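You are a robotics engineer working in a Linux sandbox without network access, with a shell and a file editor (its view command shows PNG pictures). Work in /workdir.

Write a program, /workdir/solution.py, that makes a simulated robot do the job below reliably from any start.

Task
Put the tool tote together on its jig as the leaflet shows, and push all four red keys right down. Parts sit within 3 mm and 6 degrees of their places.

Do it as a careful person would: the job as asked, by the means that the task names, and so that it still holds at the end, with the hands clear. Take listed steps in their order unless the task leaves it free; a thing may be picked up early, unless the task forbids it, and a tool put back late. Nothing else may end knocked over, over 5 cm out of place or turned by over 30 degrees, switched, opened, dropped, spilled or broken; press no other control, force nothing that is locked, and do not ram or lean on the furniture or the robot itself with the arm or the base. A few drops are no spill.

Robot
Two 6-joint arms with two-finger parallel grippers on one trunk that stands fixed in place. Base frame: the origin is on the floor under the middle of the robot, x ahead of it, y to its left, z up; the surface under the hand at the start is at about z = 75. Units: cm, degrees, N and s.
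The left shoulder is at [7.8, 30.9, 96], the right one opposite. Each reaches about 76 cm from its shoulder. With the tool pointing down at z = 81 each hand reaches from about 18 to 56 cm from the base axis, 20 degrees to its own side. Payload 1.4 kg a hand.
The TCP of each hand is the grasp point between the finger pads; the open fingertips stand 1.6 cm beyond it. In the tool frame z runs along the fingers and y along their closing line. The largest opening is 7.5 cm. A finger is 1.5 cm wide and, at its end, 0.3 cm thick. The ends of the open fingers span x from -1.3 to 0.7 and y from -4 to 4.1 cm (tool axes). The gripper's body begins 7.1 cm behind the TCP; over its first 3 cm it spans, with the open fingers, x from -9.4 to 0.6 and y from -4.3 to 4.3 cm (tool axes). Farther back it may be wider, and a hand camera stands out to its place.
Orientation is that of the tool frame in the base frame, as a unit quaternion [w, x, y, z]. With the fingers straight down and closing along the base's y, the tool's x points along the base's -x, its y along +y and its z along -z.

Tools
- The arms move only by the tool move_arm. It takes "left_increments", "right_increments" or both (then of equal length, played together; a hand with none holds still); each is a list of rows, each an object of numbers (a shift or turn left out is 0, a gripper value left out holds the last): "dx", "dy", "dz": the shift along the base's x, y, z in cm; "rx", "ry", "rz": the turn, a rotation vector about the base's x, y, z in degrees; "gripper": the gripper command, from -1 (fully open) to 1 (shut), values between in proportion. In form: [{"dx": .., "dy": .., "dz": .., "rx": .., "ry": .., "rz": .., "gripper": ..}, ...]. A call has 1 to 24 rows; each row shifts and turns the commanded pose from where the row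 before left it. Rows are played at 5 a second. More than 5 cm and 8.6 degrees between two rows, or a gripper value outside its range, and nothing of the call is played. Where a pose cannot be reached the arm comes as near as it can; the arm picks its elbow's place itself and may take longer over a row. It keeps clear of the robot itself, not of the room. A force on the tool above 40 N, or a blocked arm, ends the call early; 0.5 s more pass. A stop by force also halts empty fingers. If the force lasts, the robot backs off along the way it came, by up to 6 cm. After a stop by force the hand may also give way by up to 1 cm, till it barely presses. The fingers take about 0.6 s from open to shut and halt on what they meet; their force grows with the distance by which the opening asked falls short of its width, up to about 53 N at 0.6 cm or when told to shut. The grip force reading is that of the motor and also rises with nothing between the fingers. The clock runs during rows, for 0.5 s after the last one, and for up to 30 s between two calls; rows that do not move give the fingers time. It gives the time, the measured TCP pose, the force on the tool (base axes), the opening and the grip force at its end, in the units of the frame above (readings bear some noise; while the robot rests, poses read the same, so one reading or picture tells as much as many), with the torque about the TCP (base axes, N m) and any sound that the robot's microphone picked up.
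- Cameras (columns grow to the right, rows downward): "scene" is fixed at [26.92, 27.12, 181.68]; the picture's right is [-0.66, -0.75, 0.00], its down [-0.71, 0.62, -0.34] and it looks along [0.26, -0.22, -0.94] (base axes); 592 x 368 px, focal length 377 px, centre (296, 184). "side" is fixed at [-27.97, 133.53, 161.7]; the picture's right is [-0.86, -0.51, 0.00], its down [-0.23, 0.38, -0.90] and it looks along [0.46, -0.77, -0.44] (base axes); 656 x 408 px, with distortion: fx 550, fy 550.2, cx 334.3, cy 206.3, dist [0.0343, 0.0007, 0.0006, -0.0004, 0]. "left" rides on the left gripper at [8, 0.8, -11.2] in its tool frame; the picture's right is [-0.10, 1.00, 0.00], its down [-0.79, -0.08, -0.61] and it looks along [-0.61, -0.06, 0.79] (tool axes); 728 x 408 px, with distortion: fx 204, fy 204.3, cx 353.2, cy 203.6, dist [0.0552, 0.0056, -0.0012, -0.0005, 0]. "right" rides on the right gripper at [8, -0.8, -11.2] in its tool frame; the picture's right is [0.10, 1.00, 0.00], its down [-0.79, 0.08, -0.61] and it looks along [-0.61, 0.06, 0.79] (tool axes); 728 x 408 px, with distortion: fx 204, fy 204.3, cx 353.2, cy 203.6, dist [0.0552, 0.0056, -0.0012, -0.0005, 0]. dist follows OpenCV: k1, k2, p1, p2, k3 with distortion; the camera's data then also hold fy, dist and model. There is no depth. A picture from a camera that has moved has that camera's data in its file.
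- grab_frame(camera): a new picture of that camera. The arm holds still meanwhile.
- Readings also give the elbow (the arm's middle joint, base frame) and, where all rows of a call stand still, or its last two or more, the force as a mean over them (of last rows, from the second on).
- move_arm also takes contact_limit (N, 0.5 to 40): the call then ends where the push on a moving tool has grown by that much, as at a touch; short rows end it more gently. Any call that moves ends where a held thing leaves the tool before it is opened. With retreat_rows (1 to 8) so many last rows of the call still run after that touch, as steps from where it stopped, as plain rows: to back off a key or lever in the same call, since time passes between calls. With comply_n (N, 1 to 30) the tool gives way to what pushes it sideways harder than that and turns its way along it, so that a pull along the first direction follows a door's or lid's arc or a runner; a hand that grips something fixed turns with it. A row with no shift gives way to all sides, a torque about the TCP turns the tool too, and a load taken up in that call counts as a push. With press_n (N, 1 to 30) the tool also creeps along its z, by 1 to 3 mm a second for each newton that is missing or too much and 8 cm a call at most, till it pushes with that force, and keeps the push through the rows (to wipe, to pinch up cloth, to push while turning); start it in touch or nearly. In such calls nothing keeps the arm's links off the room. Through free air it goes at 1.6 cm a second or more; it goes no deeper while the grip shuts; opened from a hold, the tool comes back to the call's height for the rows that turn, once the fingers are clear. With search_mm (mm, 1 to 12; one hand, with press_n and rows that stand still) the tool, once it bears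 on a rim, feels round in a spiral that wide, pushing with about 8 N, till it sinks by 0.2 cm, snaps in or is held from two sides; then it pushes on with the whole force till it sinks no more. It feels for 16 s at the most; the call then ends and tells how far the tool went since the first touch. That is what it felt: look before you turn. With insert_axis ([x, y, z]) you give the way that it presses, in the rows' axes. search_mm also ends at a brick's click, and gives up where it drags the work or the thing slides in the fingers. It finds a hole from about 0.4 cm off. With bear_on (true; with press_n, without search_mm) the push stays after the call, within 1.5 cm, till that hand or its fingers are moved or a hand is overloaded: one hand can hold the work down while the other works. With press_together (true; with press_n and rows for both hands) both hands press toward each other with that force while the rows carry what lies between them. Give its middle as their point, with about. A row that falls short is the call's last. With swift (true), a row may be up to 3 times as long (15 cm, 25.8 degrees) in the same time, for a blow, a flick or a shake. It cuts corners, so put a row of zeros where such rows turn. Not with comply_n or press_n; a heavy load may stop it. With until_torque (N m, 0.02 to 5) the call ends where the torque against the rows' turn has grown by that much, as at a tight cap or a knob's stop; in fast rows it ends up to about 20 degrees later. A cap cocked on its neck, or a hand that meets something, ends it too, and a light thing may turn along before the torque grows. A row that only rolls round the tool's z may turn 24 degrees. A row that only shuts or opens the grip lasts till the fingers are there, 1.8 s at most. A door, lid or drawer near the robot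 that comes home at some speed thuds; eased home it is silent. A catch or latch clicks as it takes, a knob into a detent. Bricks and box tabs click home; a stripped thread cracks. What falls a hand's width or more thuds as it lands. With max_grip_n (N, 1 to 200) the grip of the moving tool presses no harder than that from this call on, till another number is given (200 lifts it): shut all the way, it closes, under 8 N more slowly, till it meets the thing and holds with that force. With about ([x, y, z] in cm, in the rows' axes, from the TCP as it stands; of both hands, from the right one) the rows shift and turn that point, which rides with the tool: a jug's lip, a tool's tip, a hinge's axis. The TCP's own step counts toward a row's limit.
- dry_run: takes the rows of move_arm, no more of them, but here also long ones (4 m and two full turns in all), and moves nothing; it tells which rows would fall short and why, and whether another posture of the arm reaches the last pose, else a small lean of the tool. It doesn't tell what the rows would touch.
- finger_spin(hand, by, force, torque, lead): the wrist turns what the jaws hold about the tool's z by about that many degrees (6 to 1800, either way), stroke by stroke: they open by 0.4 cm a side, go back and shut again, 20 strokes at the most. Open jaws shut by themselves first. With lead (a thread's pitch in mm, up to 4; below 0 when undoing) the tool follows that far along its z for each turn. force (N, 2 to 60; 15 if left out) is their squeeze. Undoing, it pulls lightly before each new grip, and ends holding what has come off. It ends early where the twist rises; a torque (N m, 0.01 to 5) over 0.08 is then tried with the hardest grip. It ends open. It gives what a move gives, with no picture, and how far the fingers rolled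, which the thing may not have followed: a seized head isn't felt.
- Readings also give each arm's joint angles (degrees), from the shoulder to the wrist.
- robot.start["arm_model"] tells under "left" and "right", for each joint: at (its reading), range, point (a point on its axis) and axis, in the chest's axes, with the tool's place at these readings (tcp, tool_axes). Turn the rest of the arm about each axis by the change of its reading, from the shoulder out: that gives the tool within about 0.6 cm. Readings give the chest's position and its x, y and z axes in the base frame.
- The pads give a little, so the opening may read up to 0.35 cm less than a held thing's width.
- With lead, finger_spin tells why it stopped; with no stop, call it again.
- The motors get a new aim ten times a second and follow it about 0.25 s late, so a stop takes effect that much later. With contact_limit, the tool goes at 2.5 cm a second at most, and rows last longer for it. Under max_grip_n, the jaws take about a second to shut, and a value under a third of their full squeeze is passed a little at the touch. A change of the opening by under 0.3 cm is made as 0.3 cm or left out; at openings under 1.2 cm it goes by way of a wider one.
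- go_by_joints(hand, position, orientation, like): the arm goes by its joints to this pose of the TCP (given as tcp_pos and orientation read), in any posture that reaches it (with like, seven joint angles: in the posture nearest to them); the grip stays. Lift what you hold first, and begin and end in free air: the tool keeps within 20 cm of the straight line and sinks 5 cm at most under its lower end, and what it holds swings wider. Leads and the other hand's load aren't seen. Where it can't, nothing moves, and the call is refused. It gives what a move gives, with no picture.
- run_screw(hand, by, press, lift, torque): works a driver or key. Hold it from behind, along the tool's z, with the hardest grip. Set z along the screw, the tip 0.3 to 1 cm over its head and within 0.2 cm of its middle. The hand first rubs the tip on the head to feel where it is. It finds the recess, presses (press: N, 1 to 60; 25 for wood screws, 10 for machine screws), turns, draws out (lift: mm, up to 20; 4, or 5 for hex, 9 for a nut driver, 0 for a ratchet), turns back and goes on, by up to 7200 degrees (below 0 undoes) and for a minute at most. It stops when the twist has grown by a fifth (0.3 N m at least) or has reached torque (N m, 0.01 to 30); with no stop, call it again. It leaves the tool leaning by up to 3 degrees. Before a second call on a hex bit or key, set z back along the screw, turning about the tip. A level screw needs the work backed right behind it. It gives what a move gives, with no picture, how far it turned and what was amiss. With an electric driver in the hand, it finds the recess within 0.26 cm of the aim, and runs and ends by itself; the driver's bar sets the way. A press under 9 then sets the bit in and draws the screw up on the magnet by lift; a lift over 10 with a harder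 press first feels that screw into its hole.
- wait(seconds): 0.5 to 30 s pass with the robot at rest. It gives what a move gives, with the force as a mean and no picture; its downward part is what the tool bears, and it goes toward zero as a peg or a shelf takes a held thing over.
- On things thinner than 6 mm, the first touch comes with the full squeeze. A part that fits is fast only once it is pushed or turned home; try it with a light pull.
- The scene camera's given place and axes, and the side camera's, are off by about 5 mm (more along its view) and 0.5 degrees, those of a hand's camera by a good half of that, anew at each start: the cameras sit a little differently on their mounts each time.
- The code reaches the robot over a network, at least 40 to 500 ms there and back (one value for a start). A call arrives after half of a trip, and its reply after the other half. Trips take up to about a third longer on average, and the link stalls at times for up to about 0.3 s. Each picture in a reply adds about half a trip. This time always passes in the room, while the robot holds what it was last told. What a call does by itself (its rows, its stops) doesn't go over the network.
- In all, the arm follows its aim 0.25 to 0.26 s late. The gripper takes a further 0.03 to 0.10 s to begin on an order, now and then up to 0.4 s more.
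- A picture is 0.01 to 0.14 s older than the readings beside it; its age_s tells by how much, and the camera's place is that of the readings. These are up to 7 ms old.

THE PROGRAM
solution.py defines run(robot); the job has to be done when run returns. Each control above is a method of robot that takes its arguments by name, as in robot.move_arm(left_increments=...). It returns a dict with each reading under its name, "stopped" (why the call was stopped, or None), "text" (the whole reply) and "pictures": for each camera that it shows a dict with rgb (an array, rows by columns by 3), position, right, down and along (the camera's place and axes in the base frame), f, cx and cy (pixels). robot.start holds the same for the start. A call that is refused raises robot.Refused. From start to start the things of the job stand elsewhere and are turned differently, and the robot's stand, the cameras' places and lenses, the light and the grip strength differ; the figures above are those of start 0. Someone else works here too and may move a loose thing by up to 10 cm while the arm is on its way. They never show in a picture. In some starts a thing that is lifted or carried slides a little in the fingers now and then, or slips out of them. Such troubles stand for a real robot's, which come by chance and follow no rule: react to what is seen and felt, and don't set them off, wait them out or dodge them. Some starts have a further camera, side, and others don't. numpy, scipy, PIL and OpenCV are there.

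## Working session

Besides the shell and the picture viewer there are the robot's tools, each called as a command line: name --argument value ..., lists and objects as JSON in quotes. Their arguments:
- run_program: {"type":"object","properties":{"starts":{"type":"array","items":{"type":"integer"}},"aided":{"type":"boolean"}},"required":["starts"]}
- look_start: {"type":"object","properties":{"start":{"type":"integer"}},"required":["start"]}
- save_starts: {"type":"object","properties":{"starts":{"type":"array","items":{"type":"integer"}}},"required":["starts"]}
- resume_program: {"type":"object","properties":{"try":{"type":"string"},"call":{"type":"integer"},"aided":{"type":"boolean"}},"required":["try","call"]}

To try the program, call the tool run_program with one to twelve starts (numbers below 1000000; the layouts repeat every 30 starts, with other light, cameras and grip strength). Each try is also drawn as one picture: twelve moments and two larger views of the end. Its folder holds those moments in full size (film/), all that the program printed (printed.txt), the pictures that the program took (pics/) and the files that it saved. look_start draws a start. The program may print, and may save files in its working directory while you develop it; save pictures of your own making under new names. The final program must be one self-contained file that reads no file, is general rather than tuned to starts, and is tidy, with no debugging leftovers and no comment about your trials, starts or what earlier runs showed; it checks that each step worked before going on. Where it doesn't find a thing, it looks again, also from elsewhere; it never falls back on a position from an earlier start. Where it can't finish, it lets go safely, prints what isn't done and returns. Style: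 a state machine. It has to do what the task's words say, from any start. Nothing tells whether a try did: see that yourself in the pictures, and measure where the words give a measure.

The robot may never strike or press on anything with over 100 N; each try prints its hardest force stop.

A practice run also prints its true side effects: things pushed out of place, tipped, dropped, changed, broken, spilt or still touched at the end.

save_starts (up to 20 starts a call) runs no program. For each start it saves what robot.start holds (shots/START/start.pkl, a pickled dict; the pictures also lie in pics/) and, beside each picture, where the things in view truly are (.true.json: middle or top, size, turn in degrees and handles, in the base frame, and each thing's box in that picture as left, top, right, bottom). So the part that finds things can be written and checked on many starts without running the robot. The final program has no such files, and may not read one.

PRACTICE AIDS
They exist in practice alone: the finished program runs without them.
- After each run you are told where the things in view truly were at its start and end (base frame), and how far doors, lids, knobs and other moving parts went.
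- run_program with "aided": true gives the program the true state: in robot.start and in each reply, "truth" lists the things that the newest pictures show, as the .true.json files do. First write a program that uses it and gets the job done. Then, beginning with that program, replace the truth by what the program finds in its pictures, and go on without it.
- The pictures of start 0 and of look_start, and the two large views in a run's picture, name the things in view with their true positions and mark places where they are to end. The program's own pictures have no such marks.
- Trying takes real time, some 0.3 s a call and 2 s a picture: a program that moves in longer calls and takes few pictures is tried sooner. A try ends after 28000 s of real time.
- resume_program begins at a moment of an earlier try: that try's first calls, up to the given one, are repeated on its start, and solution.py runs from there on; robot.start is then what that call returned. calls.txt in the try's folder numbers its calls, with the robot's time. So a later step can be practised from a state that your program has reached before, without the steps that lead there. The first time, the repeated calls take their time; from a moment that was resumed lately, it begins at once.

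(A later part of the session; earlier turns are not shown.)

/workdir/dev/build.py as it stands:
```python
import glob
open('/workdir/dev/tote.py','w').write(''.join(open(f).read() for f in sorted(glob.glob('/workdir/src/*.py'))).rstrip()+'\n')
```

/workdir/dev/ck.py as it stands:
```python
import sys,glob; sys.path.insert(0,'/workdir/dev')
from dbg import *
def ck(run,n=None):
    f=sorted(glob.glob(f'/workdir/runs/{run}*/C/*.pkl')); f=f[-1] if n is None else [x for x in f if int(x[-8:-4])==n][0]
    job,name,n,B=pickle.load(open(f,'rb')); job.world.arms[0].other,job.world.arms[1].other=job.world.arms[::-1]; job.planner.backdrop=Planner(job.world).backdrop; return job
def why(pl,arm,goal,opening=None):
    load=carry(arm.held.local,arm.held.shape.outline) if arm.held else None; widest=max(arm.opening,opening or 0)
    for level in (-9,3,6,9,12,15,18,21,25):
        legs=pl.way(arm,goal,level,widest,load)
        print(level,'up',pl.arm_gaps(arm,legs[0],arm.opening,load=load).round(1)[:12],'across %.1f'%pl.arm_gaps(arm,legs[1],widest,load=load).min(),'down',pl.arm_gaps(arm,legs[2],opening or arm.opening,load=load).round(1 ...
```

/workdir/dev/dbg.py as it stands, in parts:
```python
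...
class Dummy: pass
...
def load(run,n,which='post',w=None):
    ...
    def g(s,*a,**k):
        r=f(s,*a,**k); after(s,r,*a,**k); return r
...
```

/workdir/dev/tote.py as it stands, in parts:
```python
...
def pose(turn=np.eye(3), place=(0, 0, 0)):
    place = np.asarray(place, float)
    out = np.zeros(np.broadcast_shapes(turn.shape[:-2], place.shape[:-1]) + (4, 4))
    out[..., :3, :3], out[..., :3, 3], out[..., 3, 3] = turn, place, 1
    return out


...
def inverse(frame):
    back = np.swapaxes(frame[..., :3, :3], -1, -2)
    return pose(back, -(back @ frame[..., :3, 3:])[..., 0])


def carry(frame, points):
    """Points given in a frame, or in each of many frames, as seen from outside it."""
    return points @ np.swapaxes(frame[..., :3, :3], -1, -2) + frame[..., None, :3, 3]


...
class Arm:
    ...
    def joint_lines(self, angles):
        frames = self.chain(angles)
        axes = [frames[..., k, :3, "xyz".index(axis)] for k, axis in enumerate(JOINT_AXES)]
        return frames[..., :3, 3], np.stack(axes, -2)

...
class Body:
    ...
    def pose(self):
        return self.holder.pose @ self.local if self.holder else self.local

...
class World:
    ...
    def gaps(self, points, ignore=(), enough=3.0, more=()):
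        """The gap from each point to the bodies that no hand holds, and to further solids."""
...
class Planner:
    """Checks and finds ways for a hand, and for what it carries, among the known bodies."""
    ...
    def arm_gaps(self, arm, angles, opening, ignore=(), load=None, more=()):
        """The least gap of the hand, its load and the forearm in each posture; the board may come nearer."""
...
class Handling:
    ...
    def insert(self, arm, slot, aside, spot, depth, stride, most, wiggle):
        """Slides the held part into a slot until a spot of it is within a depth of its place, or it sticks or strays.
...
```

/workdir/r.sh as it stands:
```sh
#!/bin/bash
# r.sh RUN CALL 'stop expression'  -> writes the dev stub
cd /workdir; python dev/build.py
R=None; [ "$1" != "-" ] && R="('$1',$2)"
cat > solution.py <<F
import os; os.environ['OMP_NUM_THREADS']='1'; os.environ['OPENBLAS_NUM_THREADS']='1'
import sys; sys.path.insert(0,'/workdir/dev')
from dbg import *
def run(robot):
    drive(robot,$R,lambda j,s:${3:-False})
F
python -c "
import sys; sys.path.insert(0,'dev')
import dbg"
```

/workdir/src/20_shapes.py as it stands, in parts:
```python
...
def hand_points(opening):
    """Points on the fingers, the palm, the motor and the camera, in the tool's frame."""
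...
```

run_program --starts '[32,33,34,35,36,37,38,39]' --aided true

```text
start 32: the program ran to its end; ended at 1134 s after 811 calls; force stops 0; side effects: none; picture: runs/053_start32/film.png
truly, at the start (base frame, cm): tote end middle [56.5, -24.2, 83.4], turned -90.0 degrees; tote handle middle [42.5, 43.7, 76.9], turned 7.0 degrees; tote end middle [56.5, 20.2, 83.4], turned 90.0 degrees; tenon key middle [44.4, 30.6, 76.8], turned 97.0 degrees; tote side middle [51.5, -32.0, 78.6], turned 0.0 degrees; tenon key middle [33.4, 23.8, 76.8], turned -81.0 degrees; tote side middle [51.5, -38.0, 78.6], turned 180.0 degrees; tenon key middle [33.0, 20.3, 76.8], turned -11.0 degrees; tote divider middle [56.5, 27.0, 78.5], turned 0.0 degrees; tenon key middle [39.5, 15.2, 76.8], turned 86.0 degrees; tote divider middle [56.5, 32.5, 78.5], turned 0.0 degrees; tote bottom middle [51.5, -2.0, 78.7], turned -90.0 degrees; tool tote jig board middle [49.0, -2.0, 77.2], turned -90.0 degrees
truly, at the end (base frame, cm): tote end middle [51.4, -12.8, 83.4], turned -90.0 degrees; tote handle middle [51.5, -2.1, 88.3], turned -90.0 degrees; tote end middle [51.5, 8.7, 83.4], turned 90.0 degrees; tenon key middle [51.5, -14.2, 88.9], turned 90.0 degrees; tote side middle [46.5, -2.0, 82.4], turned 90.0 degrees; tenon key middle [51.5, 10.2, 79.7], turned -90.0 degrees; tote side middle [56.5, -2.0, 82.4], turned -90.0 degrees; tenon key middle [51.5, 10.1, 88.9], turned -90.0 degrees; tote divider middle [51.4, -5.5, 82.3], turned 0.0 degrees; tenon key middle [51.4, -14.3, 79.7], turned 90.0 degrees; tote divider middle [51.4, 1.5, 82.3], turned 0.0 degrees
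right key of the bottom, fetch: the key is no longer where it was
The tote is together, with all four keys down.

start 33: the program ran to its end; ended at 1210 s after 836 calls; force stops 0; side effects: none; picture: runs/053_start33/film.png
truly, at the start (base frame, cm): tote end middle [56.5, -19.2, 83.4], turned -90.0 degrees; tote handle middle [50.5, 44.0, 76.9], turned 0.0 degrees; tote end middle [56.5, 25.2, 83.4], turned 90.0 degrees; tenon key middle [49.2, 36.4, 76.8], turned -32.0 degrees; tote side middle [51.5, -27.0, 78.6], turned 0.0 degrees; tenon key middle [33.7, 32.0, 76.8], turned 166.0 degrees; tote side middle [51.5, -33.0, 78.6], turned 180.0 degrees; tenon key middle [31.3, 26.8, 76.8], turned 0.0 degrees; tote divider middle [56.5, 32.0, 78.5], turned 0.0 degrees; tenon key middle [41.4, 13.9, 76.8], turned -65.0 degrees; tote divider middle [56.5, 37.5, 78.5], turned 0.0 degrees; tote bottom middle [51.5, 3.0, 78.7], turned -90.0 degrees; tool tote jig board middle [49.0, 3.0, 77.2], turned -90.0 degrees
truly, at the end (base frame, cm): tote end middle [51.4, -7.8, 83.4], turned -90.0 degrees; tote handle middle [51.4, 2.9, 88.3], turned -90.0 degrees; tote end middle [51.5, 13.7, 83.4], turned 90.0 degrees; tenon key middle [51.5, 15.1, 88.9], turned -90.0 degrees; tote side middle [46.4, 3.0, 82.4], turned 90.0 degrees; tenon key middle [51.4, -9.3, 79.7], turned 90.0 degrees; tote side middle [56.4, 3.0, 82.4], turned -90.0 degrees; tenon key middle [51.4, -9.1, 88.9], turned 90.0 degrees; tote divider middle [51.4, -0.5, 82.3], turned 0.0 degrees; tenon key middle [51.4, 15.2, 79.7], turned -90.0 degrees; tote divider middle [51.5, 6.5, 82.3], turned 0.0 degrees
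handle, check_fit: the handle is not in its place
The tote is together, with all four keys down.

start 34: the program ran to its end; ended at 1185 s after 815 calls; force stops 0; side effects: none; picture: runs/053_start34/film.png
truly, at the start (base frame, cm): tote end middle [56.5, -24.2, 83.4], turned -90.0 degrees; tote handle middle [50.5, 39.0, 76.9], turned 0.0 degrees; tote end middle [56.5, 20.2, 83.4], turned 90.0 degrees; tenon key middle [45.9, 34.6, 76.8], turned -13.0 degrees; tote side middle [51.5, -32.0, 78.6], turned 0.0 degrees; tenon key middle [33.4, 23.9, 76.8], turned -99.0 degrees; tote side middle [51.5, -38.0, 78.6], turned 180.0 degrees; tenon key middle [41.5, 22.1, 78.9], turned -90.0 degrees; tote divider middle [56.5, 27.0, 78.5], turned 0.0 degrees; tenon key middle [45.7, 19.8, 76.8], turned 135.0 degrees; tote divider middle [56.5, 32.5, 78.5], turned 0.0 degrees; tote bottom middle [51.5, -2.0, 78.7], turned -90.0 degrees; tool tote jig board middle [49.0, -2.0, 77.2], turned -90.0 degrees
truly, at the end (base frame, cm): tote end middle [51.5, -12.8, 83.4], turned -90.0 degrees; tote handle middle [51.6, -2.0, 88.3], turned -90.0 degrees; tote end middle [51.6, 8.8, 83.4], turned 90.0 degrees; tenon key middle [51.6, 10.2, 88.9], turned -90.0 degrees; tote side middle [46.6, -2.0, 82.4], turned 90.0 degrees; tenon key middle [51.6, 10.2, 79.7], turned -90.0 degrees; tote side middle [56.6, -2.0, 82.4], turned -90.0 degrees; tenon key middle [51.5, -14.2, 79.7], turned 90.0 degrees; tote divider middle [51.6, -5.5, 82.3], turned 0.0 degrees; tenon key middle [51.5, -14.2, 88.9], turned 90.0 degrees; tote divider middle [51.5, 1.5, 82.3], turned 0.0 degrees
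The tote is together, with all four keys down.

start 35: the program ran to its end; ended at 1216 s after 852 calls; force stops 0; side effects: none; picture: runs/053_start35/film.png
truly, at the start (base frame, cm): tote end middle [51.5, -24.2, 83.4], turned -90.0 degrees; tote handle middle [45.7, 44.1, 76.9], turned 35.0 degrees; tote end middle [51.5, 20.2, 83.4], turned 90.0 degrees; tenon key middle [46.6, 30.1, 76.8], turned 178.0 degrees; tote side middle [46.5, -32.0, 78.6], turned 0.0 degrees; tenon key middle [36.5, 26.9, 78.9], turned -90.0 degrees; tote side middle [46.5, -38.0, 78.6], turned 180.0 degrees; tenon key middle [27.3, 24.3, 76.8], turned -167.0 degrees; tote divider middle [51.5, 27.0, 78.5], turned 0.0 degrees; tenon key middle [31.7, 20.3, 76.8], turned 16.0 degrees; tote divider middle [51.5, 32.5, 78.5], turned 0.0 degrees; tote bottom middle [46.5, -2.0, 78.7], turned -90.0 degrees; tool tote jig board middle [44.0, -2.0, 77.2], turned -90.0 degrees
truly, at the end (base frame, cm): tote end middle [46.4, -12.8, 83.4], turned -91.0 degrees; tote handle middle [46.5, -2.1, 88.3], turned -91.0 degrees; tote end middle [46.6, 8.7, 83.4], turned 89.0 degrees; tenon key middle [46.3, -14.2, 79.7], turned 89.0 degrees; tote side middle [41.5, -2.0, 82.4], turned 89.0 degrees; tenon key middle [46.6, 10.2, 88.9], turned -91.0 degrees; tote side middle [51.5, -2.0, 82.4], turned -91.0 degrees; tenon key middle [46.3, -14.1, 88.9], turned 90.0 degrees; tote divider middle [46.4, -5.5, 82.3], turned -1.0 degrees; tenon key middle [46.6, 10.2, 79.7], turned -91.0 degrees; tote divider middle [46.5, 1.5, 82.3], turned -1.0 degrees
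left key of the bottom, fetch: something holds the left arm back
left key of the bottom, fetch: something holds the left arm back
left divider, fit_divider: the divider does not go in
The tote is together, with all four keys down.

start 36: the program ran to its end; ended at 1129 s after 803 calls; force stops 0; side effects: none; picture: runs/053_start36/film.png
truly, at the start (base frame, cm): tote end middle [56.5, -34.2, 83.4], turned -90.0 degrees; tote handle middle [52.8, 34.2, 76.9], turned 151.0 degrees; tote end middle [56.5, 10.2, 83.4], turned 90.0 degrees; tenon key middle [35.6, 23.9, 76.8], turned 58.0 degrees; tote side middle [51.5, -42.0, 78.6], turned 0.0 degrees; tenon key middle [41.5, 16.9, 78.9], turned -90.0 degrees; tote side middle [51.5, -48.0, 78.6], turned 180.0 degrees; tenon key middle [37.7, 13.6, 76.8], turned -139.0 degrees; tote divider middle [56.5, 17.0, 78.5], turned 0.0 degrees; tenon key middle [33.4, -2.3, 76.8], turned -117.0 degrees; tote divider middle [56.5, 22.5, 78.5], turned 0.0 degrees; tote bottom middle [51.5, -12.0, 78.7], turned -90.0 degrees; tool tote jig board middle [49.0, -12.0, 77.2], turned -90.0 degrees
truly, at the end (base frame, cm): tote end middle [51.5, -22.8, 83.4], turned -90.0 degrees; tote handle middle [51.5, -12.0, 88.3], turned 90.0 degrees; tote end middle [51.6, -1.2, 83.4], turned 90.0 degrees; tenon key middle [51.6, 0.2, 79.7], turned -90.0 degrees; tote side middle [46.5, -12.0, 82.4], turned 90.0 degrees; tenon key middle [51.6, 0.2, 88.9], turned -90.0 degrees; tote side middle [56.5, -12.1, 82.4], turned -90.0 degrees; tenon key middle [51.5, -24.1, 88.9], turned 90.0 degrees; tote divider middle [51.5, -15.6, 82.3], turned 0.0 degrees; tenon key middle [51.4, -24.2, 79.7], turned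 90.0 degrees; tote divider middle [51.5, -8.6, 82.3], turned 0.0 degrees
The tote is together, with all four keys down.

start 37: the program ran to its end; ended at 1272 s after 875 calls; force stops 0; side effects: none; picture: runs/053_start37/film.png
truly, at the start (base frame, cm): tote end middle [51.5, -24.2, 83.4], turned -90.0 degrees; tote handle middle [48.3, 44.4, 76.9], turned 145.0 degrees; tote end middle [51.5, 20.2, 83.4], turned 90.0 degrees; tenon key middle [30.8, 28.6, 76.8], turned -109.0 degrees; tote side middle [46.5, -32.0, 78.6], turned 0.0 degrees; tenon key middle [39.2, 25.6, 76.8], turned -86.0 degrees; tote side middle [46.5, -38.0, 78.6], turned 180.0 degrees; tenon key middle [31.2, 21.9, 76.8], turned 91.0 degrees; tote divider middle [51.5, 27.0, 78.5], turned 0.0 degrees; tenon key middle [26.8, 18.5, 76.8], turned -9.0 degrees; tote divider middle [51.5, 32.5, 78.5], turned 0.0 degrees; tote bottom middle [46.5, -2.0, 78.7], turned -90.0 degrees; tool tote jig board middle [44.0, -2.0, 77.2], turned -90.0 degrees
truly, at the end (base frame, cm): tote end middle [46.4, -12.8, 83.4], turned -90.0 degrees; tote handle middle [46.5, -2.1, 88.3], turned 89.0 degrees; tote end middle [46.7, 8.7, 83.4], turned 90.0 degrees; tenon key middle [46.6, 10.2, 79.7], turned -90.0 degrees; tote side middle [41.5, -1.9, 82.4], turned 89.0 degrees; tenon key middle [46.4, -14.2, 88.9], turned 89.0 degrees; tote side middle [51.5, -2.0, 82.4], turned -90.0 degrees; tenon key middle [46.7, 10.1, 88.9], turned -91.0 degrees; tote divider middle [46.5, -5.5, 82.3], turned 0.0 degrees; tenon key middle [46.5, -14.2, 79.7], turned 90.0 degrees; tote divider middle [46.5, 1.5, 82.3], turned 0.0 degrees
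The tote is together, with all four keys down.

start 38: the program ran to its end; ended at 1179 s after 837 calls; force stops 0; side effects: none; picture: runs/053_start38/film.png
truly, at the start (base frame, cm): tote end middle [56.5, -29.2, 83.4], turned -90.0 degrees; tote handle middle [45.1, 37.2, 76.9], turned -176.0 degrees; tote end middle [56.5, 15.2, 83.4], turned 90.0 degrees; tenon key middle [45.7, 24.7, 76.8], turned 108.0 degrees; tote side middle [51.5, -37.0, 78.6], turned 0.0 degrees; tenon key middle [54.8, 18.8, 76.8], turned -29.0 degrees; tote side middle [51.5, -43.0, 78.6], turned 180.0 degrees; tenon key middle [47.6, 15.7, 76.8], turned 15.0 degrees; tote divider middle [56.5, 22.0, 78.5], turned 0.0 degrees; tenon key middle [36.5, 9.5, 76.8], turned -88.0 degrees; tote divider middle [56.5, 27.5, 78.5], turned 0.0 degrees; tote bottom middle [51.5, -7.0, 78.7], turned -90.0 degrees; tool tote jig board middle [49.0, -7.0, 77.2], turned -90.0 degrees
truly, at the end (base frame, cm): tote end middle [51.5, -17.7, 83.4], turned -90.0 degrees; tote handle middle [51.5, -7.0, 88.3], turned 90.0 degrees; tote end middle [51.5, 3.8, 83.4], turned 90.0 degrees; tenon key middle [51.5, 5.2, 88.9], turned -90.0 degrees; tote side middle [46.5, -6.9, 82.4], turned 90.0 degrees; tenon key middle [51.5, -19.1, 88.9], turned 90.0 degrees; tote side middle [56.5, -7.0, 82.4], turned -90.0 degrees; tenon key middle [51.5, -19.2, 79.7], turned 90.0 degrees; tote divider middle [51.5, -10.5, 82.3], turned 0.0 degrees; tenon key middle [51.5, 5.3, 79.7], turned -90.0 degrees; tote divider middle [51.5, -3.5, 82.3], turned 0.0 degrees
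handle, carry_over: the left arm was stopped: stopped in row 8 (left hand): the held thing left the tool; the commanded pose is no
right key of the handle, fetch: the key has slid in the fingers
The tote is together, with all four keys down.

start 39: the program ran to its end; ended at 1176 s after 784 calls; force stops 0; side effects: none; picture: runs/053_start39/film.png
truly, at the start (base frame, cm): tote end middle [56.5, -24.2, 83.4], turned -90.0 degrees; tote handle middle [50.5, 39.0, 76.9], turned 0.0 degrees; tote end middle [56.5, 20.2, 83.4], turned 90.0 degrees; tenon key middle [42.4, 43.5, 76.8], turned 91.0 degrees; tote side middle [51.5, -32.0, 78.6], turned 0.0 degrees; tenon key middle [44.6, 33.6, 76.8], turned -118.0 degrees; tote side middle [51.5, -38.0, 78.6], turned 180.0 degrees; tenon key middle [45.7, 22.1, 76.8], turned 107.0 degrees; tote divider middle [56.5, 27.0, 78.5], turned 0.0 degrees; tenon key middle [36.8, 20.5, 76.8], turned 39.0 degrees; tote divider middle [56.5, 32.5, 78.5], turned 0.0 degrees; tote bottom middle [51.5, -2.0, 78.7], turned -90.0 degrees; tool tote jig board middle [49.0, -2.0, 77.2], turned -90.0 degrees
truly, at the end (base frame, cm): tote end middle [51.5, -12.8, 83.4], turned -90.0 degrees; tote handle middle [51.5, -2.1, 88.3], turned -90.0 degrees; tote end middle [51.4, 8.8, 83.4], turned 90.0 degrees; tenon key middle [51.5, 10.1, 88.9], turned -90.0 degrees; tote side middle [46.4, -2.0, 82.4], turned 90.0 degrees; tenon key middle [51.5, -14.2, 79.7], turned 90.0 degrees; tote side middle [56.5, -1.9, 82.4], turned -90.0 degrees; tenon key middle [51.5, -14.2, 88.9], turned 91.0 degrees; tote divider middle [51.4, -5.5, 82.3], turned 0.0 degrees; tenon key middle [51.4, 10.2, 79.7],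 turned -90.0 degrees; tote divider middle [51.4, 1.5, 82.3], turned 0.0 degrees
The tote is together, with all four keys down.
```

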